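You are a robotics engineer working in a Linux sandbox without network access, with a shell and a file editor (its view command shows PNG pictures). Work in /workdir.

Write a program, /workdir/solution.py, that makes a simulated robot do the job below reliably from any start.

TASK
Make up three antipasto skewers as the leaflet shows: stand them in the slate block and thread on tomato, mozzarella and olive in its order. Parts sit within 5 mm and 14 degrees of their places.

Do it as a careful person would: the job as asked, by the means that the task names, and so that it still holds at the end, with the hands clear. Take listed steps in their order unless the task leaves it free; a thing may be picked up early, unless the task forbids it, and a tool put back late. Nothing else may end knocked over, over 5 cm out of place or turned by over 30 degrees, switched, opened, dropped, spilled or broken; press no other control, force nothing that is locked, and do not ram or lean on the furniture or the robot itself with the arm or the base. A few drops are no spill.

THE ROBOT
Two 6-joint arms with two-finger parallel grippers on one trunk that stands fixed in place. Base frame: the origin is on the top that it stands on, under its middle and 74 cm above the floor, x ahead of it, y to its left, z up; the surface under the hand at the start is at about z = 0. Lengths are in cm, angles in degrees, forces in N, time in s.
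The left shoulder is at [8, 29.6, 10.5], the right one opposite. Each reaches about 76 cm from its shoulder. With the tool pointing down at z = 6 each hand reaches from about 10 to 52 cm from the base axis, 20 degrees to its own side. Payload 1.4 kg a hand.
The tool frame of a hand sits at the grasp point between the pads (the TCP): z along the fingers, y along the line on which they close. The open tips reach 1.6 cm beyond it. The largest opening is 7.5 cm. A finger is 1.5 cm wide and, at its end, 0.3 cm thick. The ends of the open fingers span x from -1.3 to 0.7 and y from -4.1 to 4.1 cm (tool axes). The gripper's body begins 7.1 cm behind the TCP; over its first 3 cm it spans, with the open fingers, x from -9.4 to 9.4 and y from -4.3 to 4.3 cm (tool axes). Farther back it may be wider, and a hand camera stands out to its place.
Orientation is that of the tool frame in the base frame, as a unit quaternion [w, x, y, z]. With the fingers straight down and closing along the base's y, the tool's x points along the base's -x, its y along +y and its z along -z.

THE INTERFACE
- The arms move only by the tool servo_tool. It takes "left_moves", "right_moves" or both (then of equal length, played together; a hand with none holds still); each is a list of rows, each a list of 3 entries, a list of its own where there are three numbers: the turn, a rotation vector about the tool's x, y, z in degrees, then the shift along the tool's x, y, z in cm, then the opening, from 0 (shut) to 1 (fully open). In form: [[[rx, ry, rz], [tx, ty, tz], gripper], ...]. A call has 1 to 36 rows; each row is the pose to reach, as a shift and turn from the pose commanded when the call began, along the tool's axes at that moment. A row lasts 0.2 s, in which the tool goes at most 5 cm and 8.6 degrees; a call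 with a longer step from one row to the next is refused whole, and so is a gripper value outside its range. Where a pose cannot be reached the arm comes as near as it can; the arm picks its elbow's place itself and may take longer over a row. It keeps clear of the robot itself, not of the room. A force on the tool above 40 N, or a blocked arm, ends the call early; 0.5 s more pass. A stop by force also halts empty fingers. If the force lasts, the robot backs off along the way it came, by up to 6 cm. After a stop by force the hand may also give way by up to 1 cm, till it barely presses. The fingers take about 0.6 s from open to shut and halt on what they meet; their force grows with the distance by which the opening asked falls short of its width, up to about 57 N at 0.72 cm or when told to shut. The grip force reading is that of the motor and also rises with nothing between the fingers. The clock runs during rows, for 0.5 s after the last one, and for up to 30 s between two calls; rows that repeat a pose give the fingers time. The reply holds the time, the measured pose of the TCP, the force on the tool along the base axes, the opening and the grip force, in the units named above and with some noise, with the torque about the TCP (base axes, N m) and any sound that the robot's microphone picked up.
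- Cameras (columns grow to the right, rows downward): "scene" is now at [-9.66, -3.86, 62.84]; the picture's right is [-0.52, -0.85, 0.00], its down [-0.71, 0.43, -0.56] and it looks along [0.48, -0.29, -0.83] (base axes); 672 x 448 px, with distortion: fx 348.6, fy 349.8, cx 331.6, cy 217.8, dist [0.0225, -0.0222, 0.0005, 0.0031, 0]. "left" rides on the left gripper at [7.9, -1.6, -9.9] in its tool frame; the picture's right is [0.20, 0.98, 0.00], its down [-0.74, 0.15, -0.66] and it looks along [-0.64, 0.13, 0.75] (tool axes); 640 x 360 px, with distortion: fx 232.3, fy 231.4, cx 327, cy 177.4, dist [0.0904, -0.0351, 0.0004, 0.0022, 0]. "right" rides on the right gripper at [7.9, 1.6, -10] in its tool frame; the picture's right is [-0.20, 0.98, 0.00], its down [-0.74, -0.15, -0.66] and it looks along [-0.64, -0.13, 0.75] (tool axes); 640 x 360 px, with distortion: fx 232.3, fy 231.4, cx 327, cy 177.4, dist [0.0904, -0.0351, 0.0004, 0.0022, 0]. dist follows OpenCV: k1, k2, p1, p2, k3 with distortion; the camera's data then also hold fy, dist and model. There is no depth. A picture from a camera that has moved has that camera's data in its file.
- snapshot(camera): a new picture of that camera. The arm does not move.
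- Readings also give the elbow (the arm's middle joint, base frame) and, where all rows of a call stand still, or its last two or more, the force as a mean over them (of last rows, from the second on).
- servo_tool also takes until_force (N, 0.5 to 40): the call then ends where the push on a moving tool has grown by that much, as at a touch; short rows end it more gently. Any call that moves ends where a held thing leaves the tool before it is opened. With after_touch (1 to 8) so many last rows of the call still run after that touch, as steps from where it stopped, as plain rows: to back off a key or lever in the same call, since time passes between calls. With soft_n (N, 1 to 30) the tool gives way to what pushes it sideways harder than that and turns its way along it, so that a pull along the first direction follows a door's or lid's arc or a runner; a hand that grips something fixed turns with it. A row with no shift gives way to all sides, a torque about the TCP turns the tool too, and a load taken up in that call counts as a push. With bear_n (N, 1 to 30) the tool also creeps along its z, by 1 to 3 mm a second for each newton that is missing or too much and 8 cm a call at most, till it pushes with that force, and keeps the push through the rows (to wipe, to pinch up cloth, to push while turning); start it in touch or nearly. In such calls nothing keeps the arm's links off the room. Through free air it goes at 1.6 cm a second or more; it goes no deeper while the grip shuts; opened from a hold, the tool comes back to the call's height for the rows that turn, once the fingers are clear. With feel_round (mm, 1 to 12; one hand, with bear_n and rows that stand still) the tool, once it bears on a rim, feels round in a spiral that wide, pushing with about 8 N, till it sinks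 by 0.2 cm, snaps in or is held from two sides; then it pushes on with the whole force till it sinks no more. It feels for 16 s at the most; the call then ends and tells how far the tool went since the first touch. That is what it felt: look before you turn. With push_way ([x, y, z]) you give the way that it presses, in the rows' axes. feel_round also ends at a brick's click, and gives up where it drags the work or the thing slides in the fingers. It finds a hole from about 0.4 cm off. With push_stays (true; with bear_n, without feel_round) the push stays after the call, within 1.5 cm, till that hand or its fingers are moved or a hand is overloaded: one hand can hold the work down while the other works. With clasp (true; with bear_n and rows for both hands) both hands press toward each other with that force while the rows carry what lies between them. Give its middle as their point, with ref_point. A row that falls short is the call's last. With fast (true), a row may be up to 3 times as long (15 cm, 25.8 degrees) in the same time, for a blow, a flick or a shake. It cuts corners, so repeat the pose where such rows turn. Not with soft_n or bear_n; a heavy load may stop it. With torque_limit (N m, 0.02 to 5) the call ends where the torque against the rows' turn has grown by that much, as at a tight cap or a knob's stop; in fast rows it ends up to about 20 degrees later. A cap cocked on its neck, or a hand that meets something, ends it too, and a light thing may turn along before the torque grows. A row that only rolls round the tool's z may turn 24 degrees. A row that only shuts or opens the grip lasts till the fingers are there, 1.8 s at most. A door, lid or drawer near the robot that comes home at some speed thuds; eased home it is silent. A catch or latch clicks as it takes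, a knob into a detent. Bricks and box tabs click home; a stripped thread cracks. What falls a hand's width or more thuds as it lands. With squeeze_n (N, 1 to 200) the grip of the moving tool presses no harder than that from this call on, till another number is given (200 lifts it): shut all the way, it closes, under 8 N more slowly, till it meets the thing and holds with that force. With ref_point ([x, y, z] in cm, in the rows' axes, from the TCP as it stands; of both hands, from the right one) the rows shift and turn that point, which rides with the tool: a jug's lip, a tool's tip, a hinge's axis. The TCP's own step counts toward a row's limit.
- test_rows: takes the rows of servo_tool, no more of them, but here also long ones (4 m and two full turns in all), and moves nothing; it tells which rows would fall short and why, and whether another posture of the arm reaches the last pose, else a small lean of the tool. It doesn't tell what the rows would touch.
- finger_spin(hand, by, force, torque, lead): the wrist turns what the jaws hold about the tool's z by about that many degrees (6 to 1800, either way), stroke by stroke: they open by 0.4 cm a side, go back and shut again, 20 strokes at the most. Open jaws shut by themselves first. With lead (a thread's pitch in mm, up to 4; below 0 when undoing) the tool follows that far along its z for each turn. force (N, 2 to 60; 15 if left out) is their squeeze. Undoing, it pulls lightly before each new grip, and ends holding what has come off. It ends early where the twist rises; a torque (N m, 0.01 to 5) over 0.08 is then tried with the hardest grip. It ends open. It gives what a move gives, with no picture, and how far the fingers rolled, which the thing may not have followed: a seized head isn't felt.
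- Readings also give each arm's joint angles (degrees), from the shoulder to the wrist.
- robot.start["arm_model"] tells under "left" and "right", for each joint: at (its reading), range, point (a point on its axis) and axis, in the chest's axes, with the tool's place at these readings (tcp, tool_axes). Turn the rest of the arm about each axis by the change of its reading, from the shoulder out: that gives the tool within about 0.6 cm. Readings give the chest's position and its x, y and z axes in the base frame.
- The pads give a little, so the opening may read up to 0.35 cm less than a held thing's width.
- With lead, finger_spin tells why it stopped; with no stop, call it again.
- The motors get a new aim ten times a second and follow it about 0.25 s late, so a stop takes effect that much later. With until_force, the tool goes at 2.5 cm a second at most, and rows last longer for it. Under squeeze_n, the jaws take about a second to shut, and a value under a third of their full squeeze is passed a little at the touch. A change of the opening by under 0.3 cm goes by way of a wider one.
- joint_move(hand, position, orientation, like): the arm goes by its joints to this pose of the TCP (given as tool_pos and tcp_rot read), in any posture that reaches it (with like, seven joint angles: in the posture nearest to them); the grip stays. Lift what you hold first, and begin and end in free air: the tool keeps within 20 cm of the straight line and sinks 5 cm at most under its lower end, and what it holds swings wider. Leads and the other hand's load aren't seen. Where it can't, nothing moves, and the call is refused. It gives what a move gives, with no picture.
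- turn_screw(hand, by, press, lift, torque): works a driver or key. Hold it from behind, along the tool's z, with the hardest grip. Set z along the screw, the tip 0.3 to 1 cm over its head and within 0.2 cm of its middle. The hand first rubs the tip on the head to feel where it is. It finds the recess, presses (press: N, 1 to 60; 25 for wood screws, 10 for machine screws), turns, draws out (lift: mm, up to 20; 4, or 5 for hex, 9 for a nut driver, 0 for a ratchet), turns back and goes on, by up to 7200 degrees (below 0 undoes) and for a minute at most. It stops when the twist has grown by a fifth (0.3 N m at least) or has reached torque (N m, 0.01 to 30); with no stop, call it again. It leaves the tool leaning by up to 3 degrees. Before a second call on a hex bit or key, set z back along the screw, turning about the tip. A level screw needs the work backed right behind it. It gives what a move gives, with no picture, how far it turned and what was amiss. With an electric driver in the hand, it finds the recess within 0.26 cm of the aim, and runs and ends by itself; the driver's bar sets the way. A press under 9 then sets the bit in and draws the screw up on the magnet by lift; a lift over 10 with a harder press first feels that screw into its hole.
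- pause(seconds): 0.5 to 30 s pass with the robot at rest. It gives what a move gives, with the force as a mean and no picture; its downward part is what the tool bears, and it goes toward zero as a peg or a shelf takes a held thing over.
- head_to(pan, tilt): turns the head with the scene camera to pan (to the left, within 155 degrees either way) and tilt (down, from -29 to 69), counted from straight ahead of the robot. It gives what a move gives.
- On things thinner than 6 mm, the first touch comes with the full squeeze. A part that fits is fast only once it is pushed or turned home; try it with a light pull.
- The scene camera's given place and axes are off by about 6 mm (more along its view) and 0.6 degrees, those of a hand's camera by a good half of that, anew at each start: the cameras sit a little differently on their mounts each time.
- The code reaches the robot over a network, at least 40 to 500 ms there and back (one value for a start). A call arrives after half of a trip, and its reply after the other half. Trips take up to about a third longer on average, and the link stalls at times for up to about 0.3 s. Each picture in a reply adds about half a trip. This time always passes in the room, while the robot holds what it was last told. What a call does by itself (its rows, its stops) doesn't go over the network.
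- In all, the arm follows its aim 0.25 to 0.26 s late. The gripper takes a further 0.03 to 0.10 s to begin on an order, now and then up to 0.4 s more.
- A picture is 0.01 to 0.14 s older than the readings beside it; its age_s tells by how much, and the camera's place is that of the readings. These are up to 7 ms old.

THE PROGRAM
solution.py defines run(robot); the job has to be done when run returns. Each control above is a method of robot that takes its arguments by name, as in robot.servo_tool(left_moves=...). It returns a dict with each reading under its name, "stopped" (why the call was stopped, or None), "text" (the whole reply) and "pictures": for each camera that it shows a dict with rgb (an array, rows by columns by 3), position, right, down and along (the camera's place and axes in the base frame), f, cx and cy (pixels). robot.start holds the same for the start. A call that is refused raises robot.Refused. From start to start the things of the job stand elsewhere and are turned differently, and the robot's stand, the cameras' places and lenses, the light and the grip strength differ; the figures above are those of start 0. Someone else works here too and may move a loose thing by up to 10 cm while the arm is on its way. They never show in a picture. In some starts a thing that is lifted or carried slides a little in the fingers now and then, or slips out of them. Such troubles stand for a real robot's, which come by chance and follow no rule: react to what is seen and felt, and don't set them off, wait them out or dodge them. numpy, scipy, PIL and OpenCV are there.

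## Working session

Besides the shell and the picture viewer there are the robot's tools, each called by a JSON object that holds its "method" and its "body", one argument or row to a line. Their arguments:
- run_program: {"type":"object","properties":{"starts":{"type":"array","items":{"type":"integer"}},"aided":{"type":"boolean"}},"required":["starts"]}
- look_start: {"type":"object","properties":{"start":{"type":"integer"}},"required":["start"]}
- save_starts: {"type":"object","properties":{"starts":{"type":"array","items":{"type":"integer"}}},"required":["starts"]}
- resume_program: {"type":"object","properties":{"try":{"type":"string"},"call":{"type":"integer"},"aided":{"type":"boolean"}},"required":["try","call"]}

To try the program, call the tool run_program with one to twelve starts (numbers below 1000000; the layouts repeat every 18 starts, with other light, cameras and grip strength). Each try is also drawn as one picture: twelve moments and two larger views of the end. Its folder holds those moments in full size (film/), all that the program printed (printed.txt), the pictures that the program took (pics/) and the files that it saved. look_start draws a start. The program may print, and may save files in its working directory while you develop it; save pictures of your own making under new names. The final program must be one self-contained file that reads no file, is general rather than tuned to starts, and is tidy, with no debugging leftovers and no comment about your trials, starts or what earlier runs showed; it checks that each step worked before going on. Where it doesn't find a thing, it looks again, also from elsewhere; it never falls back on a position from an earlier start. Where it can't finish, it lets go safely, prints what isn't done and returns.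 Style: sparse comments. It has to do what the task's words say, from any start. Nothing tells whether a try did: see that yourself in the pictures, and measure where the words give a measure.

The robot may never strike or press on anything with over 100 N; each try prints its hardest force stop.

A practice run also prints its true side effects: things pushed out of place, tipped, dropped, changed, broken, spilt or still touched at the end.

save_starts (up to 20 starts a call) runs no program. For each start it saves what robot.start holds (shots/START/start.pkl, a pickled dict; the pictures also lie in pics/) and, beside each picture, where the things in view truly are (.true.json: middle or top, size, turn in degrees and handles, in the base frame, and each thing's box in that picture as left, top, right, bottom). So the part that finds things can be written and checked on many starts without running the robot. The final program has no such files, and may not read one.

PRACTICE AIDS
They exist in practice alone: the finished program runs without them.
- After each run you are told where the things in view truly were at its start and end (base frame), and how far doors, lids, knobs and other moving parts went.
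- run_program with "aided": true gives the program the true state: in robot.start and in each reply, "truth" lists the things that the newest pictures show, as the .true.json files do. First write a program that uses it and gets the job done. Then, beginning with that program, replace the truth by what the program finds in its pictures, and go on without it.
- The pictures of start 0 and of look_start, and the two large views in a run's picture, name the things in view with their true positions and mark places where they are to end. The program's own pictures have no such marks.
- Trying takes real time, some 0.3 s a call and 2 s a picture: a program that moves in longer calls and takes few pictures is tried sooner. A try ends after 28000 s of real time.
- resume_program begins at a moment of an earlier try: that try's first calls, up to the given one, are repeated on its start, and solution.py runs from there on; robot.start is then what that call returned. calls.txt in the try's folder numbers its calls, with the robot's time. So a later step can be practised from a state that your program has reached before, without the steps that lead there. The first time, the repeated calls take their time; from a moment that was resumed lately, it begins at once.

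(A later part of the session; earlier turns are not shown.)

```bash
cd /workdir && cat dev/p3_find.py dev/p6_eye.py
```

```text
# ---------------------------------------------------------------- the things and how to find them

SLATE, HOLDER, BOARD = (23.0, 8.0, 2.7), (16.0, 5.0, 2.2), (18.0, 18.0, 1.2)
BLOCKS = {"slate": SLATE, "holder": HOLDER, "board": BOARD}
COLOURS = {"slate": "slate", "holder": "white", "board": "wood"}
SLATE_HOLES, HOLDER_HOLES, HOLE_RADIUS = (-7.5, 0.0, 7.5), (-5.5, 0.0, 5.5), 0.745
SLATE_FLOOR, HOLDER_FLOOR = 1.0, 0.6
HANDLE_RADIUS, FOOT_RADIUS, HANDLE_LENGTH, SKEWER_LENGTH = 0.7, 0.62, 3.5, 13.4
LEAFLET_FACE = np.array([[-21, -9.65, 0], [21, -9.65, 0], [21, 5.4, 26.4], [-21, 5.4, 26.4]])
LEAFLET_FOOT = np.array([[-21, -9.65, 0], [21, -9.65, 0], [21, 9.65, 0], [-21, 9.65, 0]])

# Spheroids with cut ends: radius, half axis along the bore, half height.
SHAPES = {"tomato": (1.55, 1.46, 1.3), "mozzarella": (1.51, 1.48, 1.26), "olive": (1.15, 1.61, 1.35)}

# The leaflet's steps 3 to 5: what goes on each skewer along the slate, lowest layer first.
LAYERS = (("tomato", "olive", "tomato"),
          ("mozzarella", "mozzarella", "mozzarella"),
          ("olive", "tomato", "olive"))

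CELL = 0.5
GRID = np.stack(np.meshgrid(np.arange(-35, 100, CELL), np.arange(-90, 90, CELL), indexing="ij"), -1)


def colour_map(views, colour, level):
    """Seen from above: 1 where the views show a block of this colour and height, -1 where not, else 0."""
    top, foot = (np.dstack([GRID, np.full(GRID.shape[:2], z)]) for z in (level, 0.3))
    total, count = np.zeros((2,) + GRID.shape[:2], np.float32)
    for view in views:
        uv = view.project(top)
        seen = view.shows(uv)
        bare = view.sample(view.project(foot), (view.is_["table"] & ~view.is_[colour]).astype(np.float32))
        total += seen * (2 * view.sample(uv, view.is_[colour].astype(np.float32)) * (1 - bare) - 1)
        count += seen
    return total / np.maximum(count, 1)


def find_block(views, size, colour, allowed=None, rim=2.0):
    """The plan (x, y, yaw) of the best rectangle of this colour, and its score, 1 at the most."""
    chart = colour_map(views, colour, size[2])
    if allowed is not None:
        chart[~allowed] = np.minimum(chart[~allowed], 0)
    n = int((np.hypot(*size[:2]) / 2 + rim) / CELL) + 1
    cells = np.stack(np.meshgrid(*[np.arange(-n, n + 1) * CELL] * 2, indexing="ij"), -1)
    best = None, -1.0
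    for yaw in np.arange(0, 90 if size[0] == size[1] else 180, 4.0):
        out = (np.abs(cells @ about(2, yaw)[:2, :2]) - np.array(size[:2]) / 2).max(-1)
        inner, outer = out < 0, (out >= 0) & (out < rim)
        kernel = (inner / inner.sum() - outer / outer.sum()).astype(np.float32) / 2
        score = cv2.filter2D(chart, -1, kernel, borderType=cv2.BORDER_CONSTANT)
        k = np.unravel_index(score.argmax(), score.shape)
        if score[k] > best[1]:
            best = np.r_[GRID[k], yaw], float(score[k])
    return best


def edges_of(name, plan, view):
    """The edges of a block or the leaflet that the view may show, in the thing's own frame."""
    if name == "leaflet":
        return joined([line(a, b, 30) for a, b in zip(LEAFLET_FACE, np.roll(LEAFLET_FACE, -1, 0))])
    parts = [block_edges(BLOCKS[name], Pose.flat(*plan).local(view.pose.p))]
    if name == "slate":
        parts += [ring(np.array([x, 0, SLATE[2]]), HOLE_RADIUS, 16) for x in SLATE_HOLES]
    return joined(parts)


def refine_plan(view, name, plan, spread):
    """The best fit of a thing's edges from starts round a plan."""
    points, tangents = edges_of(name, plan, view)

    def outline(x):
        pose = Pose.flat(*x)
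        return view.outline(pose(points), tangents @ pose.R.T)

    fits = []
    for start in Pose.flat(*plan)(1.3 * np.array([[0, 0, 0], [1, 0, 0], [-1, 0, 0], [0, 1, 0], [0, -1, 0]])):
        fits.append(Fit(view, outline, plan, [spread] * 3, (9, 6, 4, 3, 2, 2), np.r_[start[:2], plan[2]]))
        if fits[-1].share > 0.93 or fits[-1].seen < 20:
            break
    return max(fits, key=lambda f: f.merit - f.surprise ** 2)


def printed(view):
    """1 where the view shows white paper with print on it, else -1."""
    white = view.is_["white"].astype(np.uint8)
    grey = view.rgb.min(2)
    paper = cv2.morphologyEx(grey, cv2.MORPH_CLOSE, np.ones((13, 13)))
    sheet = cv2.morphologyEx(white, cv2.MORPH_CLOSE, np.ones((13, 13))) > 0
    ink = cv2.GaussianBlur(((grey < 0.7 * paper) & sheet).astype(np.float32), (0, 0), 7)
    return cv2.GaussianBlur(2 * sheet * np.clip(ink / 0.04, 0.2, 1).astype(np.float32) - 1, (0, 0), 2)


def leaflet_score(views, images, plans):
    u, v = (g.reshape(-1, 1) for g in np.meshgrid(np.linspace(0.03, 0.97, 11), np.linspace(0.05, 0.95, 7)))
    t = np.linspace(0, 1, 9)[:, None]
    a, b, c, d = LEAFLET_FACE
    face = a + u * (b - a) + v * (d - a)
    down, side = unit(a - d) * 2, np.array([2, 0, 0])
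    rim = np.concatenate([a + t * (b - a) + down, a + t * (b - a) + 2 * down, d + t * (c - d) - down,
                          (a + t * (d - a) - side)[3:], (b + t * (c - b) + side)[3:]])
    weights = np.r_[np.full(len(face), 0.6 / len(face)), np.full(len(rim), -0.4 / len(rim))]
    points = np.einsum("nij,mj->nmi", about(2, plans[:, 2]), np.r_[face, rim])
    points[..., :2] += plans[:, None, :2]
    total, count = np.zeros((2,) + points.shape[:2])
    for view, image in zip(views, images):
        uv = view.project(points)
        seen = view.shows(uv)
        total += seen * view.sample(uv, image)
        count += seen
    return (total / np.maximum(count, 1)) @ weights


def find_leaflet(views):
    """The plan of the leaflet's stand, its face toward the camera, and a score."""
    images = [printed(view) for view in views]
    plans = np.array(list(itertools.product(np.arange(-20, 95, 5.0), np.arange(-80, 81, 5.0),
                                            np.arange(-180, 180, 12.0))))
    plans = plans[np.abs(wrap(heading(plans[:, :2] - views[0].pose.p[:2]) - 90 - plans[:, 2])) < 62]
    plans = plans[np.argsort(-leaflet_score(views, images, plans))[:8]]
    steps = np.array(list(itertools.product((-1, 0, 1), repeat=3))) * [1, 1, 2.5]
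    for size in (3, 2, 2, 1, 1, 1, 0.5, 0.5):
        tries = plans[:, None] + size * steps
        score = leaflet_score(views, images, tries.reshape(-1, 3)).reshape(len(plans), -1)
        plans = tries[np.arange(len(plans)), score.argmax(1)]
    return plans[score.max(1).argmax()], float(score.max())


def food_edges(kind, centre, axis, eye, n=36):
    """Points and tangents of a piece's silhouette."""
    a, c, h = SHAPES[kind]
    sight = unit(centre - eye)
    side = ring(np.zeros(3), 1.0, n, sight)[0]
    lean = np.full((n, 1), a / norm(centre - eye))
    for _ in range(2):
        normal = side * np.sqrt(1 - lean ** 2) - sight * lean
        up = normal @ axis
        flat = normal - up[:, None] * axis
        z = np.clip(c * c * up / np.hypot(a * norm(flat), c * up), -h, h)
        rim = (a * np.sqrt(1 - (z / c) ** 2))[:, None] * unit(flat) + z[:, None] * axis
        lean = np.sum(rim * normal, 1)[:, None] / norm(centre - eye)
    return centre + rim, unit(np.cross(normal, centre + rim - eye))


def handle_edges(foot, axis, eye, sunk=0.0):
    """Points and tangents of a handle's silhouette, but for the part sunk in a hole."""
    side = unit(np.cross(axis, foot - eye))
    front = np.cross(side, axis) * np.sign(np.dot(np.cross(side, axis), eye - foot))
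    top = foot + HANDLE_LENGTH * axis
    parts = [line(foot + (sunk + 0.15) * axis + out, top + out, 12) for out in np.outer([-1, 1], HANDLE_RADIUS * side)]
    t = np.radians(np.linspace(-65, 65, 9))[:, None]
    for centre, out, r in [(top, -front, HANDLE_RADIUS)] + [(foot, front, FOOT_RADIUS)] * int(sunk == 0):
        parts.append((centre + r * (np.cos(t) * out + np.sin(t) * side), np.cos(t) * side - np.sin(t) * out))
    return joined(parts)


def half_height(kind, axis):
    """How far a piece with its bore along this axis reaches below its centre."""
    a, c, h = SHAPES[kind]
    up = np.abs(axis[..., 2])
    flat = np.sqrt(np.maximum(1 - up ** 2, 0))
    z = np.minimum(c * c * up / np.hypot(a * flat, c * up), h)
    return a * np.sqrt(1 - (z / c) ** 2) * flat + z * up


def find_bore(view, piece, near=None):
    """The direction in which a piece's bore shows as a dark pit, and that pit's contrast.
    With near, only directions close to that one are tried."""
    rim = cv2.convexHull(piece.pixels(view, 1.0).round().astype(np.int32))
    body = cv2.fillConvexPoly(np.zeros_like(view.hidden), rim, 1) * (view.hidden == 0)
    light = view.smooth.max(2) - (piece.kind != "mozzarella") * view.smooth.min(2)
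    light = np.log(np.minimum(light, np.percentile(view.sample(piece.pixels(view, 0.5), light), 80)) + 4) * body
    size = 2 * int(0.6 * view.f[0] / max(view.pose.local(piece.point)[2], 8)) + 1
    pits = cv2.morphologyEx(light, cv2.MORPH_BLACKHAT, cv2.getStructuringElement(cv2.MORPH_ELLIPSE, (size, size))) * body
    best = unit(view.pose.p - piece.point) if near is None else near
    t = np.linspace(0, 2 * np.pi, 8, endpoint=False)[:, None, None]
    for span, n in ((3.0 if near is None else 0.2, 61), (0.08, 9)):
        a, b = across(best)
        x, y = (g.reshape(-1, 1) for g in np.meshgrid(*[np.linspace(-span, span, n)] * 2))
        axes = unit(best + x * a + y * b)[np.hypot(x, y)[:, 0] <= span]
        u = unit(np.cross(axes, a))
        circle = np.cos(t) * u + np.sin(t) * np.cross(axes, u)
        middle = piece.point + (SHAPES[piece.kind][2] - 0.08) * axes
        dark = sum(view.sample(view.project(middle + r * circle), pits).mean(0) for r in (0.1, 0.25)) / 2
        best = axes[dark.argmax()]
    return best, float(dark.max())


def food_blobs(view, kind, reach):
    """Pixels at the middle of blobs with this food's colour and about its size on the table."""
    mask = view.is_[kind] & (view.hidden == 0)
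    holes, n = ndimage.label(~mask)
    mask |= (np.bincount(holes.ravel()) < 350)[holes]
    depth = cv2.distanceTransform(mask.astype(np.uint8), cv2.DIST_L2, 5)
    depth = cv2.GaussianBlur(depth, (0, 0), 1.0)
    rows, cols = np.nonzero((depth > 1.3) & (depth == cv2.dilate(depth, np.ones((7, 7)))))
    found = []
    for row, col in sorted(zip(rows, cols), key=lambda k: -depth[k]):
        uv = np.array([col, row], float)
        point = view.pose.local(view.on_level(uv, 1.5))
        radius = view.f[0] * SHAPES[kind][0] / max(point[2], 1)
        fresh = all(norm(uv - other) > 1.3 * radius for other in found)
        if fresh and 0.5 * radius < depth[row, col] + 0.8 < 1.5 * radius and norm(point) < reach:
            found.append(uv)
    return found


# ---------------------------------------------------------------- measuring with the hand camera

class Eye:
    """Keeps the arm's calibration and the places of slate and holder up to date, picture by picture."""

    MARKERS = ("slate", "holder")

    def __init__(self, arm, table):
        self.arm, self.table = arm, table
        self.n = len(CAL_SPREAD)
        self.cov = np.diag(np.r_[CAL_SPREAD, np.zeros(6)] ** 2)
        self.cov[self.n:, self.n:] = np.kron([[1, 0.8], [0.8, 1]], 0.8 ** 2 * np.eye(3))
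        self.locked = set()

    def span(self, name):
        k = self.n + 3 * self.MARKERS.index(name)
        return slice(k, k + 3)

    def forgetting(self, span, spread):
        cov = self.cov.copy()
        cov[span, :] = cov[:, span] = 0
        cov[span, span] = np.diag(np.square(spread))
        return cov

    def camera(self, x):
        return self.arm.tool(cal=x[:self.n]) @ self.arm.eye(x[:self.n])

    def state(self):
        return np.concatenate([self.arm.cal] + [self.table.plans[name] for name in self.MARKERS])

    def fit(self, view, name, cov, start=None):
        mean = self.state()
        points, tangents = edges_of(name, (mean if start is None else start)[self.span(name)], view)

        def outline(x):
            pose = Pose.flat(*x[self.span(name)])
            return view.at(self.camera(x)).outline(pose(points), tangents @ pose.R.T)

        return Fit(view, outline, mean, cov, (5, 3, 2, 2) if start is None else (8, 6, 4, 3, 2, 2), start)

    def rough(self, view, name, plan, cov):
        """The state that brings a marker to where the view shows it."""
        corners = box_corners(*np.outer([-0.5, 0.5], BLOCKS[name]) + [0, 0, BLOCKS[name][2] / 2])[1::2]
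        uv, x, root = view.project(Pose.flat(*plan)(corners)), self.state(), np.linalg.cholesky(cov)

        def misses(e):
            y = x + root @ e
            return np.r_[e, (view.at(self.camera(y)).project(Pose.flat(*y[self.span(name)])(corners)) - uv).ravel() / 4]

        return x + root @ least_squares(misses, np.zeros(len(x)), max_nfev=6).x

    def search(self, view, name):
        """Fits of a marker from where its colour shows: as it stood, and then as if it had been moved."""
        old = self.table.plans[name]
        plan, score = find_block([view], BLOCKS[name], COLOURS[name], norm(GRID - old[:2]) < 14 + BLOCKS[name][0] / 2)
        yaw = old[2] + wrap(plan[2] - old[2], 180)
        for cov in (self.cov, self.forgetting(self.span(name), [5, 5, 15])) if score > 0.25 else ():
            for slide in ((0, 0), (-1.5, 0), (1.5, 0), (0, -1), (0, 1), (-3, 0), (3, 0), (-5, 0), (5, 0)):
                fit = self.fit(view, name, cov, self.rough(view, name, np.r_[Pose.flat(*plan)([*slide, 0])[:2], yaw], cov))
                if fit.surprise < 5 and fit.count > (30 if cov is self.cov else 60):
                    yield fit

    def sight(self, view, name):
        """Corrects the state by a marker. Tells whether it matched, or None if too little of it shows."""
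        view.pose = self.camera(self.state())
        fit = self.fit(view, name, self.cov)
        if fit.seen > 30 and fit.share < 0.88:
            for other in self.search(view, name):
                fit = max(fit, other, key=lambda f: f.merit)
                if fit.share > 0.88:
                    break
            note("      searched", name, fit.seen, fit.count, fit.x[self.span(name)] - self.table.plans[name])
        note("    sight", name, fit.seen, fit.count, round(fit.surprise, 1)) if fit.seen else None
        if fit.count >= (10 if name in self.locked else 60) and fit.share > 0.78 and fit.surprise < 7:
            self.arm.cal, self.cov = fit.x[:self.n], (fit.cov + fit.cov.T) / 2
            self.locked.add(name)
            for each in self.MARKERS:
                self.table.place(each, fit.x[self.span(each)])
            return True
        return False if fit.seen >= 20 and fit.share < 0.5 else None

    def look(self, held=None):
        arm = self.arm
        arm.cal[15:] = 0
        self.cov = self.forgetting(slice(15, 21), CAL_SPREAD[15:])
        self.cov[:6, :6] += np.eye(6) * 0.02 ** 2
        view = arm.look()
        things = self.table.pieces + ([held.seen_from(arm.tool().inv())] if held else [])
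        clear = view.without([rod for thing in things for rod in thing.rods()])
        view.sighted = {name: self.sight(clear, name) for name in self.MARKERS}
        view.pose = self.camera(self.state())
        return view
```

```bash
cd /workdir && sed -n 1,330p dev/p7_job.py
```

```text
# ---------------------------------------------------------------- the job

FOLDED = np.array([-32.0, 92.0, 80.0])
YAWS = np.arange(-100, 101, 10.0)
PITCHES = np.arange(-45, 56, 5.0)
# Where a thing is to sit in the tool frame, and how far up a skewer is held.
PAD = np.array([-0.1, 0.0, 0.85])
SKEWER_HOLD = 8.6
# Offsets at which one try after the other seeks a hole or a pin.
PROBES = np.array([[0, 0, 0]] * 2 + list(about(2, np.arange(6) * 137.5)[:, :, 0]))


def opening_for(kind):
    return 3.0 if kind == "skewer" else 2 * SHAPES[kind][0] + 1.7


def lean_of(axis):
    """The pitch at which the tool holds this axis of its own frame upright."""
    return wrap(np.degrees(np.arctan2(-axis[..., 0], -axis[..., 2])), 180)


def resting(kind, axis):
    """The way a piece rests whose bore is about along this axis."""
    if abs(axis[2]) > 0.87:
        return UP
    return unit(axis * [1, 1, 0]) if kind == "olive" or abs(axis[2]) < 0.25 else axis


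def grid(*values):
    return (g.ravel() for g in np.meshgrid(*values))


class Job:
    def __init__(self, robot):
        self.robot = robot
        self.arms = [Arm(robot, side) for side in ("left", "right")]
        self.table = Table()
        self.arm = self.mover = self.eye = self.held = None
        self.stacks = [[] for _ in SLATE_HOLES]
        self.head_error = Pose.flat(0, 0, 0)
        self.cleared = []
        self.offered = False

    # ---- looking

    def head_view(self, pan):
        self.robot.head_to(pan=float(pan), tilt=54)
        view = View(self.robot.snapshot(camera="scene")["pictures"]["scene"])
        post = [(np.zeros(3), 3 * UP, 6.5), (np.zeros(3), np.array([-9.0, 0, 40]), 3.0)]
        view = view.without([rod for arm in self.arms for rod in arm.rods()] + post, [arm.plate() for arm in self.arms])
        return self.anchored(view.at(self.head_error @ view.pose))

    def anchored(self, view):
        """A head view moved so that it shows the slate at its known place, if it shows it well."""
        table = self.table
        if "slate" in table.plans:
            fit = refine_plan(view.without([rod for p in table.pieces for rod in p.rods()]), "slate", table.plans["slate"], 1.5)
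            note("    anchor", fit.count, fit.seen, fit.x - table.plans["slate"])
            if fit.count > 70 and fit.share > 0.7:
                view.pose, view.weight = table.pose("slate") @ Pose.flat(*fit.x).inv() @ view.pose, 1.0
        return view

    def find(self, name, views):
        table = self.table
        views = [v.without(hulls=[table.hull("leaflet")] if "leaflet" in table.plans else []) for v in views]
        if name == "leaflet":
            plan, score = find_leaflet(views)
        else:
            near = norm(GRID - table.plans["slate"][:2]) < 42 if name != "slate" else norm(GRID) < 70
            plan, score = find_block(views, BLOCKS[name], COLOURS[name], near)
        fit, _ = max(((refine_plan(v, name, plan, 1.5), v.weight) for v in views), key=lambda f: f[0].merit * f[1])
        note("find", name, plan, round(score, 2), fit.x, round(fit.share, 2), fit.count)
        if score > 0.45 and fit.share > 0.45:
            table.plans[name] = fit.x

    def swing_aside(self, by, pan=0):
        """Turns the folded working arm, so that the head sees what it hid."""
        arm = self.arm
        toward = heading(self.table.pose("slate").p - arm.base)
        self.mover.travel(np.r_[toward + by * -np.sign(arm.base[1]), FOLDED, 0, 0])
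        return self.head_view(heading(self.table.pose("slate").p + [10, 0, 0]) + pan)

    def survey(self):
        table = self.table
        for arm in self.arms:
            q = arm.commanded()
            arm.glide([np.r_[q[0], q[1] - 20, q[2:]], np.r_[q[0], FOLDED, q[4:]]], 3.5)
        views = [self.head_view(pan) for pan in (0, 50, -50)]
        for name in ("leaflet", "slate"):
            self.find(name, views)
        if "slate" not in table.plans:
            raise Setback("the slate block was not found")
        self.arm, other = sorted(self.arms, key=lambda arm: norm(table.pose("slate").p - arm.base))
        self.mover = Mover(self.arm, other, table)
        views = [self.anchored(view) for view in views] + [self.swing_aside(by) for by in (50, -50)]
        for name in ("leaflet", "holder", "board"):
            table.plans.pop(name, None)
            self.find(name, views)
        if "holder" not in table.plans:
            raise Setback("the skewers were not found")
        table.pieces = [Piece("skewer", table.pose("holder")([x, 0, HOLDER_FLOOR]), on="holder") for x in HOLDER_HOLES]
        for view in views:
            table.take_stock(view, 125)
        self.eye = Eye(self.arm, table)

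    def look(self, stock=False):
        view = self.eye.look(self.held)
        if stock:
            table = self.table
            if "board" in table.plans:
                clear = view.without([rod for p in table.pieces for rod in p.rods()])
                fit = refine_plan(clear, "board", table.plans["board"], 0.7)
                if fit.count > 55 and fit.share > 0.72:
                    table.plans["board"] = fit.x
            table.take_stock(view.without(self.in_hand().rods()) if self.held else view, 45)
            audit(table)
        return view

    def view_from(self, point, distance, yaw, pitch, stock=True):
        """Brings the hand camera before a point, as nearly with this attitude as there is room."""
        arm = self.arm
        yaws, pitches, rows = grid(YAWS, np.arange(5, 56, 5.0), [-0.33, -0.55, -0.1])
        R = attitude(heading(point - arm.base) + yaws, pitches)
        places = point - np.einsum("nij,nj->ni", R, arm.mount(distance * unit(np.c_[0 * rows, rows, np.ones(len(rows))])))
        room = self.mover.room(arm.solve(places, R))
        worth = np.minimum(room, 2) - 9 * (room < 1) - np.hypot(yaws - yaw, pitches - pitch) / 100 - np.abs(rows + 0.33)
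        k = self.mover.choose(R, worth, places)
        if k is None:
            raise Setback("there is no room to look")
        self.mover.travel(arm.solve(places[k], R[k]))
        return self.look(stock)

    def calibrate(self):
        table = self.table
        first = table.pose("slate")
        slate, holder = first.p, table.pose("holder").p
        views = [(slate, 34, 0, 15), (slate, 29, -55, 15), (slate, 29, 55, 15), ((slate + holder) / 2, 31, 0, 30)]
        good = 0
        for view in views + [(slate, 38, yaw, 25) for yaw in (30, -30, 70, -70)]:
            with contextlib.suppress(Setback):
                good += good < 4 and self.view_from(*view, stock=False).sighted["slate"] is True
        if good < 2:
            raise Setback("the hand camera could not make out the slate")
        self.head_error = table.pose("slate") @ first.inv()
        table.shift(self.head_error)
        audit(table)

    def examine(self, piece):
        """Finds how a piece's bore runs, by its dark mouth or by a lying olive's outline."""
        for yaw, pitch in ((0, 12), (75, 25), (-75, 25), (40, 35), (-40, 35), (0, 35)):
            view = self.view_from(piece.point, 21, yaw, pitch)
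            if piece not in self.table.pieces:
                raise Setback(f"the {piece.kind} is no longer where it was")
            if piece.view is not view:
                self.track(view, piece, 0.6)
            axis, dark = find_bore(view, piece)
            note("examine", piece.kind, piece.view is view, piece.point, axis, round(dark, 2), piece.outline_axis, true_near(piece.kind, piece.point))
            keep("examine", view, kind=piece.kind, point=piece.point, axis=axis if dark > 0.75 or piece.view is not view else piece.outline_axis)
            lying = piece.view is view and abs(piece.outline_axis[2]) < 0.5
            if dark > 0.75 or lying:
                piece.axis = resting(piece.kind, piece.outline_axis if lying and (dark < 0.75 or abs(axis[2]) < 0.87) else axis)
                return
        raise Setback(f"the bore of the {piece.kind} could not be seen")

    def track(self, view, piece, spread):
        """Follows a piece in a close view, and gives how much too high it seems, as the arm may be off here."""
        lying = piece.kind == "olive" and abs(piece.axis[2]) < 0.5
        if piece.kind == "skewer":
            new, fit = piece.fitted(view, [spread, spread, 0.01])
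        else:
            piece.point = view.on_level(view.project(piece.point), self.table.level(piece.point) + half_height(piece.kind, piece.axis))
            new, fit = piece.fitted(view, spread, [0.01, 0.01, 10 if lying else 0.01], depth=0.4)
        coloured = piece.kind == "skewer" or view.share(new.pixels(view, 0.6), piece.kind) > 0.4
        note("track", piece.kind, fit.count, fit.seen, coloured, new.point - piece.point, new.point, angle(new.axis, piece.axis).round(), true_near(piece.kind, piece.point))
        keep("track", view, kind=piece.kind, point=new.point, axis=new.axis, on=piece.on)
        if piece not in self.table.pieces or fit.seen >= 12 and (fit.share < 0.5 or not coloured):
            raise Setback(f"the {piece.kind} is no longer where it was")
        rise = np.clip(new.point[2] - piece.point[2], -0.35, 0.8)
        if fit.count >= 12:
            piece.point[:2], piece.axis = view.on_level(view.project(new.point), piece.point[2] + rise)[:2], new.axis
        return rise

    def is_there(self, view, piece, within):
        """Whether the view shows a piece at its place."""
        new, fit = piece.fitted(view, 0.15, reaches=(5, 3, 2, 2))
        coloured = piece.kind == "skewer" or view.share(piece.pixels(view, 0.5), piece.kind) > 0.5
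        note("there", piece.kind, fit.count, round(fit.share, 2), coloured, new.point - piece.point, true_near(piece.kind, piece.point))
        keep("there", view, kind=piece.kind, point=new.point, axis=new.axis, on=piece.on)
        return coloured and fit.count >= 8 and fit.share > 0.75 and norm(new.point - piece.point) < within

    # ---- planning grasps

    def rooms(self, points, R, width, skip, back=(0,), up=()):
        """The least room of tool poses, also when drawn back along the fingers or lifted."""
        spots = [points - b * R[..., 2] + 0.3 * UP for b in back] + [points + u * UP for u in up]
        return np.min([self.mover.room(self.arm.solve(p, R), width, skip) for p in spots], 0)

    def grasp_point(self, piece):
        return piece.along(SKEWER_HOLD if piece.kind == "skewer" else 0.0)

    def grasp_room(self, piece, R):
        lift = (2.5, 5.5) if piece.kind == "skewer" else (2.5,)
        return self.rooms(self.grasp_point(piece) - R @ PAD, R, opening_for(piece.kind), [piece], (0, 1.5, 3.5, 7), lift)

    def grasps(self, piece):
        """Tool attitudes for a piece, with their room, lean and worth."""
        out = heading(piece.point - self.arm.base)
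        upright = abs(piece.axis[2]) > 0.87
        yaws, pitches = grid(YAWS if upright else wrap(heading(piece.axis) - out + np.array([0.0, 180])), PITCHES)
        R = attitude(out + yaws, pitches)
        room = self.grasp_room(piece, R)
        return R, room, lean_of(np.swapaxes(R, 1, 2) @ piece.axis), np.minimum(room, 1.2) - np.abs(yaws) / 250

    def seat(self, hole, kind):
        """Where the next piece comes to rest on a skewer, or the skewer in its hole."""
        stack = self.stacks[hole]
        if kind == "skewer":
            return Piece(kind, self.table.pose("slate")([SLATE_HOLES[hole], 0, SLATE_FLOOR]), on="slate")
        below = sum(2 * SHAPES[p.kind][2] for p in stack[1:])
        return Piece(kind, stack[0].along(HANDLE_LENGTH + below + SHAPES[kind][2]), on="slate")

    def release_height(self, hole, kind):
        """As low as a piece can be taken before the pin comes near the palm."""
        return max(self.seat(hole, kind).point[2] + 0.3, SLATE_FLOOR + SKEWER_LENGTH - 6.0)

    def deliveries(self, hole, kind, lean):
        """Attitudes to bring a thing held with this lean to its place, their worth, and the tool's
        highest and lowest place there."""
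        if kind == "skewer":
            point = self.seat(hole, kind).along(norm(self.held.point - PAD) if self.held else SKEWER_HOLD)
            up = (2.5, 5)
        else:
            tip = self.stacks[hole][0].along(SKEWER_LENGTH)
            point = np.r_[tip[:2], self.release_height(hole, kind)]
            up = tip[2] - point[2] + np.array([-2, 2, 4.5])
        R = attitude(heading(point - self.arm.base) + YAWS, np.full(len(YAWS), lean))
        low = point - R @ PAD
        room = self.rooms(low, R, opening_for(kind), self.stacks[hole], (0, 3, 6), up)
        return R, np.minimum(room, 1.5) - np.abs(YAWS) / 150 - 9 * (room < 0.6), low + up[-1] * UP, low

    def delivery(self, hole):
        R, *rest = self.deliveries(hole, self.held.kind, lean_of(self.held.axis))
        k = self.mover.choose(R, *rest)
        if k is None:
            raise Setback(f"the {self.held.kind} sits badly in the hand")
        return R[k]

    def direct_grasps(self, piece, hole):
        """Attitudes to take a piece straight to its place, and their worth."""
        R, room, lean, worth = self.grasps(piece)
        worth -= np.abs(lean - 18) / 50
        worth[(room < 0.5) | (lean < 4) | (lean > 41) | (abs(piece.axis[2]) < 0.87)] = -9
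        for step in set(np.round(lean[worth > HOPELESS] / 5)):
            worth[np.round(lean / 5) == step] += min(self.deliveries(hole, piece.kind, 5 * step)[1].max(), 1.0)
        return R, worth

    def moving_grasps(self, piece):
        """Attitudes to move a piece, if possible so that it can be stood up, and their worth."""
        R, room, lean, worth = self.grasps(piece)
        return R, worth + np.where((lean > -58) & (lean < 61), 2 - np.abs(lean - 10) / 60, 0) - 9 * (room < 0.25)

    def grasp(self, piece, R, worth):
        """The best of these attitudes that the robot agrees to, or None."""
        places = self.grasp_point(piece) - R @ PAD
        k = self.mover.choose(R, worth, places - 7 * R[..., 2], places)
        if k is not None:
            note("  grasp", piece.kind, piece.point, "lean", lean_of(piece.axis @ R[k]).round(), "pitch", lean_of(R[k][2]).round(), "yaw", wrap(heading(R[k][:, 1]) - 90 - heading(piece.point - self.arm.base)).round(), worth[k].round(2))
        return None if k is None else R[k]

    def parking(self):
        """A free spot and a tool pose to set the held food down, standing if the hand can turn it so."""
        arm, table, held = self.arm, self.table, self.held
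        spots = list(self.cleared)
        if "board" in table.plans:
            spots += list(table.pose("board")([[x, y, BOARD[2]] for x in (-6, 0, 6) for y in (-6, 0, 6)]))
        yaws, pitches = grid(YAWS[::2], PITCHES)
        tilt = np.degrees(np.arccos(np.abs(attitude(yaws, pitches) @ held.axis)[:, 2]))
        yaws, pitches, tilt = (v[(tilt < 17) | (tilt > 80)] for v in (yaws, pitches, tilt))
        options = []
        for spot in spots:
            R = attitude(heading(spot - arm.base) + yaws, pitches)
            places = spot + np.outer(half_height(held.kind, R @ held.axis), UP) - R @ held.point
            room = self.rooms(places, R, opening_for(held.kind), [], (0, 3, 7), (3,))
            free = min(norm(p.point - spot) for p in table.pieces)
            worth = (np.minimum(room, 1.2) - 12 * (room < 0.4) - 12 * (free < 4.5) + min(free, 8) / 10
                     + np.where(tilt < 17, 3 - tilt / 12, 0) - np.abs(yaws) / 250 - abs(norm(spot - arm.base) - 33) / 40)
            options.append((R, worth, places))
        R, worth, places = joined(options)
        k = self.mover.choose(R, worth, places + 4 * UP, places)
        if k is None:
            raise Setback(f"there is no room to put the {held.kind} down")
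        note("parking", worth[k].round(2), places[k], R[k] @ held.axis, held.axis)
        return Pose(places[k], R[k])

    # ---- handling

    def hold(self, piece):
        self.held = piece
        rods = piece.rods() if piece else []
        self.arm.load = np.array([[*p, r] for a, b, r in rods
                                  for p in np.linspace(a, b, 1 + int(norm(b - a)))]).reshape(-1, 4)

    def in_hand(self):
        return self.held.seen_from(self.arm.tool().inv())

    def feel(self):
        """Checks by the fingers' opening that the thing is still held."""
        kind = self.held.kind
        if self.arm.width < (0.07 if kind == "skewer" else SHAPES[kind][0]):
            self.hold(None)
            raise Setback(f"the {kind} is not in the hand")

    def regard(self, fresh=False):
        """Looks at the held thing and corrects where it sits in the hand."""
        self.feel()
        view = self.look()
        tool, seen, kind, looks = self.arm.tool(), self.in_hand(), self.held.kind, self.held.looks
        if fresh:
            new, fit = seen.fitted(view, 0.2, 1.5, 0.1, pivot=tool(PAD))
        else:
            new, fit = seen.fitted(view, 0.1, 0.5, 0.05, pivot=tool(PAD), reaches=(4, 3, 2, 2))
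        sight = unit(seen.point - view.pose.p)
        depth = (new.point - seen.point) @ sight
        new.point -= sight * depth * looks / (looks + 1)
        if fit.share < 0.8:
            other, trial = self.slid(view, seen)
            if trial.merit > 1.4 * fit.merit:
                note("SLID", kind, fit.count, fit.seen, trial.count, trial.seen, other.point - seen.point, angle(other.axis, seen.axis).round())
```

```bash
cd /workdir && sed -n 330,600p dev/p7_job.py; cat dev/xbase.py; cat tmp/ed.py tmp/sum.py tmp/v4.py
```

```text
                note("SLID", kind, fit.count, fit.seen, trial.count, trial.seen, other.point - seen.point, angle(other.axis, seen.axis).round())
                new, fit, looks = other, trial, -1
        note("  regard", kind, round(fit.share, 2), fit.count, "moved", tool.R.T @ (new.point - seen.point), "depth", round(depth, 2), "at", tool.local(new.point), self.arm.width)
        keep("held", view, kind=kind, point=new.point, axis=new.axis, tool=(tool.p, tool.R))
        if fit.share > 0.5:
            self.hold(new.seen_from(tool))
            self.held.looks = looks + 1
        return view

    def slid(self, view, seen):
        """The best fit of the held thing from other places between the pads."""
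        tool = self.arm.tool()
        if seen.kind == "skewer":
            starts = [Piece(seen.kind, tool(PAD) + M @ (seen.along(s) - tool(PAD)), M @ seen.axis)
                      for s in np.arange(-4, 2.1, 0.6) for M in (turn(a * tool.R[:, 1]) for a in range(-16, 17, 4))]
        else:
            starts = [Piece(seen.kind, seen.point + z * UP, seen.axis) for z in np.arange(-1.5, 1.1, 0.3)]
        fits = [start.fitted(view, 0.1, 1.5, 0.2, pivot=tool(PAD), reaches=(4, 3, 2, 2)) for start in starts]
        return max(fits, key=lambda f: f[1].merit - f[1].surprise)

    def pick(self, piece, R):
        arm, kind = self.arm, piece.kind
        arm.opening = opening_for(kind)
        self.mover.travel(arm.solve(self.grasp_point(piece) - R @ PAD - 7 * R[:, 2], R))
        for back, spread in ((2.5, 0.4), (0, 0.2)):
            before = heading(piece.axis)
            rise = self.track(self.look(stock=True), piece, spread) * UP
            if abs(piece.axis[2]) < 0.5:
                R = about(2, wrap(heading(piece.axis) - before, 180)) @ R
            if self.grasp_room(piece, R[None])[0] < 0:
                raise Setback(f"something is in the way of the {kind}")
            goal = self.grasp_point(piece) + rise - R @ PAD - back * R[:, 2]
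            stopped = arm.straight(goal - arm.tool().p) if back else arm.settle(Pose(goal, R), within=0.12, tries=3)
            if stopped:
                raise Setback(f"the hand was stopped before the {kind}: {stopped}")
        arm.grip(0, squeeze_n=200 if kind == "skewer" else 10)
        self.hold(piece.seen_from(arm.tool().shifted(-rise)))
        self.feel()
        self.table.pieces.remove(piece)
        if kind != "skewer":
            self.cleared.append(np.r_[piece.point[:2], self.table.level(piece.point)])
        arm.straight((5.5 if kind == "skewer" else 4) * UP, 0.8)
        self.regard(fresh=True)

    def align(self, R, target, within):
        """Settles the held thing, upright, at a point that target() gives anew after each look."""
        arm = self.arm
        for k in range(7):
            axis = R @ self.held.axis
            upright = swing(axis, UP * np.sign(axis[2])) @ R
            pose = Pose(target() - upright @ self.held.point, upright)
            if self.rooms(pose.p, pose.R, arm.width + 0.1, self.table.standing(target()))[0] < 0.2:
                raise Setback(f"the {self.held.kind} sits badly in the hand")
            if norm(pose(self.held.point) - self.in_hand().point) > 2.5 or angle(upright[:, 2], arm.tool().R[:, 2]) > 6:
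                self.mover.travel(arm.reach(pose.p + 2 * UP, pose.R))
            arm.settle(pose, self.held.point, within * 0.7)
            view = self.regard()
            if view.sighted["slate"] is False:
                raise Setback("the slate is no longer where it was")
            miss = self.in_hand().point - target()
            note("align", miss, true_offset(self.held.kind, self.in_hand(), target(), view))
            if norm(miss[:2]) < within + 0.015 * k and abs(miss[2]) < 0.4:
                return view
        raise Setback(f"the {self.held.kind} could not be lined up")

    def let_go(self, away):
        arm = self.arm
        arm.sync()
        arm.grip(opening_for(self.held.kind))
        self.hold(None)
        arm.straight(away)

    def put_down(self):
        arm = self.arm
        pose = self.parking()
        self.mover.travel(arm.solve(pose.p + 4 * UP, pose.R))
        self.look(stock=True)
        self.regard()
        arm.settle(pose.shifted(1.4 * UP), within=0.3, tries=1)
        arm.straight(-1.7 * UP, 0.3, until_force=5)
        self.feel()
        piece = self.in_hand()
        piece.axis, piece.doubt = resting(piece.kind, piece.axis), 1.0
        self.let_go(5 * UP)
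        self.table.pieces.append(piece)

    def stand(self, hole):
        arm, R = self.arm, self.delivery(hole)
        for offset in 0.15 * PROBES:
            self.align(R, lambda: self.seat(hole, "skewer").along(SLATE[2] - SLATE_FLOOR + 0.55) + offset, 0.05)
            self.offered = True
            stopped = arm.straight(-2.5 * UP, 0.3, until_force=7)
            self.feel()
            view = self.look()
            starts = [Piece("skewer", self.seat(hole, "skewer").along(z), on="slate") for z in np.arange(0, 2.2, 0.35)]
            seen, fit = max((s.fitted(view, 0.1, slide=0.2, reaches=(4, 3, 2, 2)) for s in starts), key=lambda f: f[1].share)
            note("down", bool(stopped), self.in_hand().point - self.seat(hole, "skewer").point, seen.point - self.seat(hole, "skewer").point, fit.count, fit.seen)
            keep("down", view, kind="skewer", point=seen.point, axis=seen.axis, on="slate")
            if fit.share > 0.6 and seen.point[2] < SLATE[2] - 0.8:
                return
            self.touched(view, SLATE[2])
        raise Setback("the skewer would not go into its hole")

    def touched(self, view, height):
        """Corrects the held thing's distance from the camera by a touch at a known height, and backs off."""
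        seen, looks = self.in_hand(), self.held.looks
        sight = unit(seen.point - view.pose.p)
        if abs(height - seen.point[2]) < 0.7:
            seen.point += sight * 0.8 * (seen.point[2] - height)
            note("touched", height, self.in_hand().point[2], seen.point - self.in_hand().point)
            self.hold(seen.seen_from(self.arm.tool()))
            self.held.looks = looks + 10
        self.arm.sync()
        self.arm.straight(2.5 * UP, 0.8)
        self.regard()

    def thread(self, hole):
        arm, kind, skewer = self.arm, self.held.kind, self.stacks[hole][0]
        touch = skewer.along(SKEWER_LENGTH)[2] + SHAPES[kind][2]
        R = self.delivery(hole)
        for _ in range(2):
            self.align(R, lambda: np.r_[skewer.point[:2], touch + 0.7], 0.08)
            self.offered = True
            stopped = arm.straight(-2.8 * UP, 0.3, until_force=6)
            view = self.regard()
            note("onto", bool(stopped), self.in_hand().point[2] - touch, arm.force, true_near(kind, self.in_hand().point))
            if self.in_hand().point[2] < touch - 1.3:
                arm.sync()
                stopped = arm.straight((self.release_height(hole, kind) - self.in_hand().point[2]) * UP, 0.5, until_force=6)
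                note("lowered", bool(stopped), self.in_hand().point[2], arm.force)
                return
            self.touched(view, touch)
        raise Setback(f"the {kind} would not go onto the pin")

    def search(self, kind):
        """Looks for a kind of piece with the head, and then with the hand round the slate."""
        table = self.table
        for by, pan in itertools.product((50, -50), (0, 45, -45)):
            if not table.loose(kind):
                table.take_stock(self.swing_aside(by, pan), 125)
        for x, y in itertools.product((0, -18, 18), (10, -10, 24, -24)):
            if not table.loose(kind):
                with contextlib.suppress(Setback):
                    self.view_from(table.pose("slate")([x, y, 0]), 30, 0, 10)
        if not table.loose(kind):
            raise Setback(f"no {kind} was found")

    def fetch(self, kind, hole):
        """Takes up the handiest piece of a kind, after moving it if it lies badly."""
        for _ in range(4):
            self.search(kind)
            piece = max(self.table.loose(kind), key=lambda p: max(self.direct_grasps(p, hole)[1].max(), -1) - 2 * p.failures)
            piece.failures += 1
            if kind != "skewer":
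                self.examine(piece)
            R = self.grasp(piece, *self.direct_grasps(piece, hole))
            if R is not None:
                return self.pick(piece, R)
            R = self.grasp(piece, *self.moving_grasps(piece))
            if R is None:
                raise Setback(f"there is no room to grasp the {kind}")
            self.pick(piece, R)
            self.put_down()
        raise Setback(f"the {kind} could not be taken well")

    def regroup(self):
        """After a setback: lifts the hand clear, puts food down and looks the table over again."""
        arm = self.arm
        arm.sync()
        with contextlib.suppress(Setback):
            if self.held:
                self.feel()
        if not self.held:
            arm.grip(max(arm.width + 1, 3.5))
        arm.straight(np.clip(22 - arm.tool().p[2], 1, 12) * UP)
        if self.held and self.held.kind != "skewer":
            self.put_down()
        elif not self.held:
            for by in (50, -50):
                self.table.take_stock(self.swing_aside(by), 125)
            audit(self.table)

    def seated(self, hole, kind):
        """Whether the piece has come to its place, seen from here or else from other sides."""
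        seat = self.seat(hole, kind)
        self.table.pieces.append(seat)
        for yaw in (None, 0, 60, -60):
            with contextlib.suppress(Setback):
                view = self.look() if yaw is None else self.view_from(seat.along(1.5 * (kind == "skewer")), 24, yaw, 35, False)
                if self.is_there(view, seat, 0.6):
                    self.stacks[hole].append(seat)
                    return True
        self.table.pieces.remove(seat)
        return False

    def place(self, kind, hole):
        self.offered, trouble = False, None
        for _ in range(10):
            try:
                if trouble:
                    self.regroup()
                if not self.offered or self.held:
                    if not self.held:
                        self.fetch(kind, hole)
                    self.stand(hole) if kind == "skewer" else self.thread(hole)
                    self.let_go(-7 * self.arm.tool().R[:, 2])
                self.offered = False
                if self.seated(hole, kind):
                    note("PLACED", kind, hole)
                    return
                raise Setback(f"the {kind} did not stay in its place")
            except Setback as why:
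                note("SETBACK", why)
                trouble = why
        raise trouble

    def inspect(self):
        """The threaded pieces that no last look shows in their place."""
        unseen = [piece for stack in self.stacks for piece in stack[1:]]
        for yaw in (0, 50, -50, 90, -90):
            if unseen:
                with contextlib.suppress(Setback):
                    view = self.view_from(self.table.pose("slate").p + 8 * UP, 27, yaw, 40, stock=False)
                    for piece in list(unseen):
                        nearer = [p for p in self.table.pieces if norm(p.point - view.pose.p) < norm(piece.point - view.pose.p)]
                        clear = view.without([rod for p in nearer if p.kind != "skewer" for rod in p.rods()])
                        if clear.share(piece.pixels(view, 0.6), piece.kind) > 0.5:
                            unseen.remove(piece)
                    note("inspect", len(unseen))
        return unseen

    def withdraw(self):
        """Puts down what is held and folds the arm away."""
        with contextlib.suppress(Setback):
            if self.held:
                self.put_down()
        for by in (-50, 50, 0):
            with contextlib.suppress(Setback):
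                self.swing_aside(by)
                return

    def run(self):
        steps = [(kind, hole) for layer in (("skewer",) * 3, *LAYERS) for hole, kind in enumerate(layer)]
        try:
            self.survey()
            self.calibrate()
            while steps:
                self.place(*steps[0])
                del steps[0]
            unseen = self.inspect()
            if unseen:
                raise Setback("the last look did not show in place: " + ", ".join(p.kind for p in unseen))
            print("All three skewers are made up.")
            note("DONE")
        except (Setback, self.robot.Refused) as why:
            print("Not done:", why)
            note("NOT DONE", why)
            for kind, hole in steps:
                print(f"  still missing: {kind} at hole {hole + 1}")
        if self.mover:
            self.withdraw()


import pickle, traceback, time
np.set_printoptions(precision=2, suppress=True, linewidth=200, legacy="1.25")
OUT = open("out.txt", "w"); KEEP = []; TRUTHS = []
def note(*a):
    print(SPY.n, *a, file=OUT, flush=True)
def keep(tag, view, **k):
    KEEP.append(dict(tag=tag, n=SPY.n, shot=SPY.shots, pose=(view.pose.p, view.pose.R), truth=SPY.truth, hidden=np.packbits(view.hidden > 0), **{a: copy.deepcopy(b) for a, b in k.items()}))
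class Spy:
    shots = 0
    def __init__(s, r):
        s.r, s.start, s.Refused, s.n, s.truth, s.last = r, r.start, r.Refused, 0, r.start.get("truth"), None
    def __getattr__(s, name):
        def call(**k):
            s.n += 1; s.shots += name == 'snapshot'
            res = getattr(s.r, name)(**k)
            s.truth = res.get("truth") or s.truth
            if name != "snapshot": s.last = res
            else: TRUTHS.append((s.n, s.truth))
            if res.get("stopped") and "as was asked" not in res["stopped"]: note("   CALL", name, "stopped:", res["stopped"])
            if "sound" in res.get("text", "") or "heard" in res.get("text", ""): note("   SOUND", [l for l in res["text"].split("\n") if "sound" in l or "heard" in l])
            return res
        return call
def true_things(name=None):
    t = SPY.truth or []; t = t["things"] if isinstance(t, dict) else t
    return [x for x in t if name is None or name in x["name"]]
def true_near(name, p):
    L = [t for t in true_things(name) if "tub" not in t["name"] and "jar" not in t["name"]]
    if not L: return None
    t = min(L, key=lambda t: norm(np.array(t["centre"]) - p))
    return np.array(t["centre"]), t["tilt"]
def true_offset(kind, seen, target, view):
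    if kind == "skewer" or not true_things("skewer") or not true_near(kind, seen.point): return ""
    f, tilt = true_near(kind, seen.point); s, _ = true_near("skewer", np.r_[target[:2], 7.7])
    F = about(2, heading(seen.point - view.pose.p)); d = f - s - 6.7 * UP; mine = seen.point - np.r_[target[:2], 14.4]
    return "TRUE off", (d @ F), "err", (mine - d) @ F, tilt
def audit(table):
    if not SPY.truth: return
    out = []
    for name in table.plans:
        t = true_things(name)
        if t: out.append((name, table.plans[name][:2] - t[0]["centre"][:2], round(wrap(table.plans[name][2] - t[0]["yaw"], 90), 1)))
    bad = [(p.kind, p.point, p.point - true_near(p.kind, p.point)[0]) for p in table.pieces if not p.on and p.kind != "skewer" and true_near(p.kind, p.point) and norm(p.point - true_near(p.kind, p.point)[0]) > 1.2]
    note("      audit", *["%s %s %s" % o for o in out], [len(table.loose(k)) for k in SHAPES])
def run(robot):
    global SPY
    SPY = Spy(robot)
    t0 = time.process_time()
    try:
        Job(SPY).run()
    except Exception:
        note(traceback.format_exc())
    note("cpu", time.process_time() - t0, "pictures", SPY.shots)
    pickle.dump(KEEP, open("keep.pkl", "wb")); pickle.dump(TRUTHS, open("truths.pkl", "wb"))
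class F:
    def __init__(s,p): s.p='/workdir/dev/'+p; s.s=open(s.p).read()
    def sub(s,a,b):
        assert s.s.count(a)==1,(a,s.s.count(a)); s.s=s.s.replace(a,b); return s
    def block(s,a,b,new):
        assert s.s.count(a)==1,(a,s.s.count(a))
        i=s.s.index(a); j=s.s.index(b,i+1) if b else len(s.s); s.s=s.s[:i]+new+s.s[j:]; return s
    def save(s): open(s.p,'w').write(s.s)
import sys,glob,re
for d in sorted(glob.glob('/workdir/runs/%s_start*'%sys.argv[1]),key=lambda s:int(s.split('start')[1])):
    L=open(d+'/out.txt').read().split('\n')
    print('==',d.split('/')[-1],'placed',sum('PLACED' in l for l in L),[l for l in L if ' cpu ' in l], 'aligns',sum(' align ' in l for l in L))
    for i,l in enumerate(L):
        if re.search(r'SETBACK|SLID|CALL|SOUND|touched|parking|Error|Setback:|PLACED.*False|MOVED|TURNED| test |NOT ',l): print('   ',l[:int(sys.argv[2]) if len(sys.argv)>2 else 170])
from lib import *
def mkjob(s):
    job=Job(Fake(s)); job.table=table=truetable(s)
    for a in job.arms: a.q=np.r_[a.q[0],FOLDED,a.q[4:]]
    job.arm,other=sorted(job.arms,key=lambda arm:norm(table.pose('slate').p-arm.base)); job.mover=Mover(job.arm,other,table)
    table.pieces=[Piece('skewer',table.pose('holder')([x,0,HOLDER_FLOOR]),on='holder') for x in HOLDER_HOLES]
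    for t in things(s):
        for k in SHAPES:
            if k in t['name'] and 'tub' not in t['name'] and 'jar' not in t['name']: table.pieces.append(Piece(k,t['centre']))
    return job
if __name__=='__main__':
  for s in (0,1,4,5,6,7):
    job=mkjob(s); arm=job.arm; slate=job.table.pose('slate').p; holder=job.table.pose('holder').p
    out=[]
    for point,distance,yaw,pitch in [(slate, 34, 0, 15), (slate, 29, -55, 15), (slate, 29, 55, 15), ((slate + holder) / 2, 31, 0, 30)]:
      for down in (-.33,-.55,0):
        yaws, pitches = grid(YAWS, np.arange(-10, 56, 5.0))
        R = attitude(heading(point - arm.base) + yaws, pitches)
        q = arm.solve(point - R @ arm.mount(distance * unit([0, down, 1])), R)
        room = job.mover.room(q)
        k = np.argmax(np.minimum(room, 2) - np.hypot(yaws - yaw, pitches - pitch) / 100)
        out.append('%.1f/%d/%d'%(room[k],yaws[k],pitches[k]))
      out.append('|')
    print(s,*out)
```

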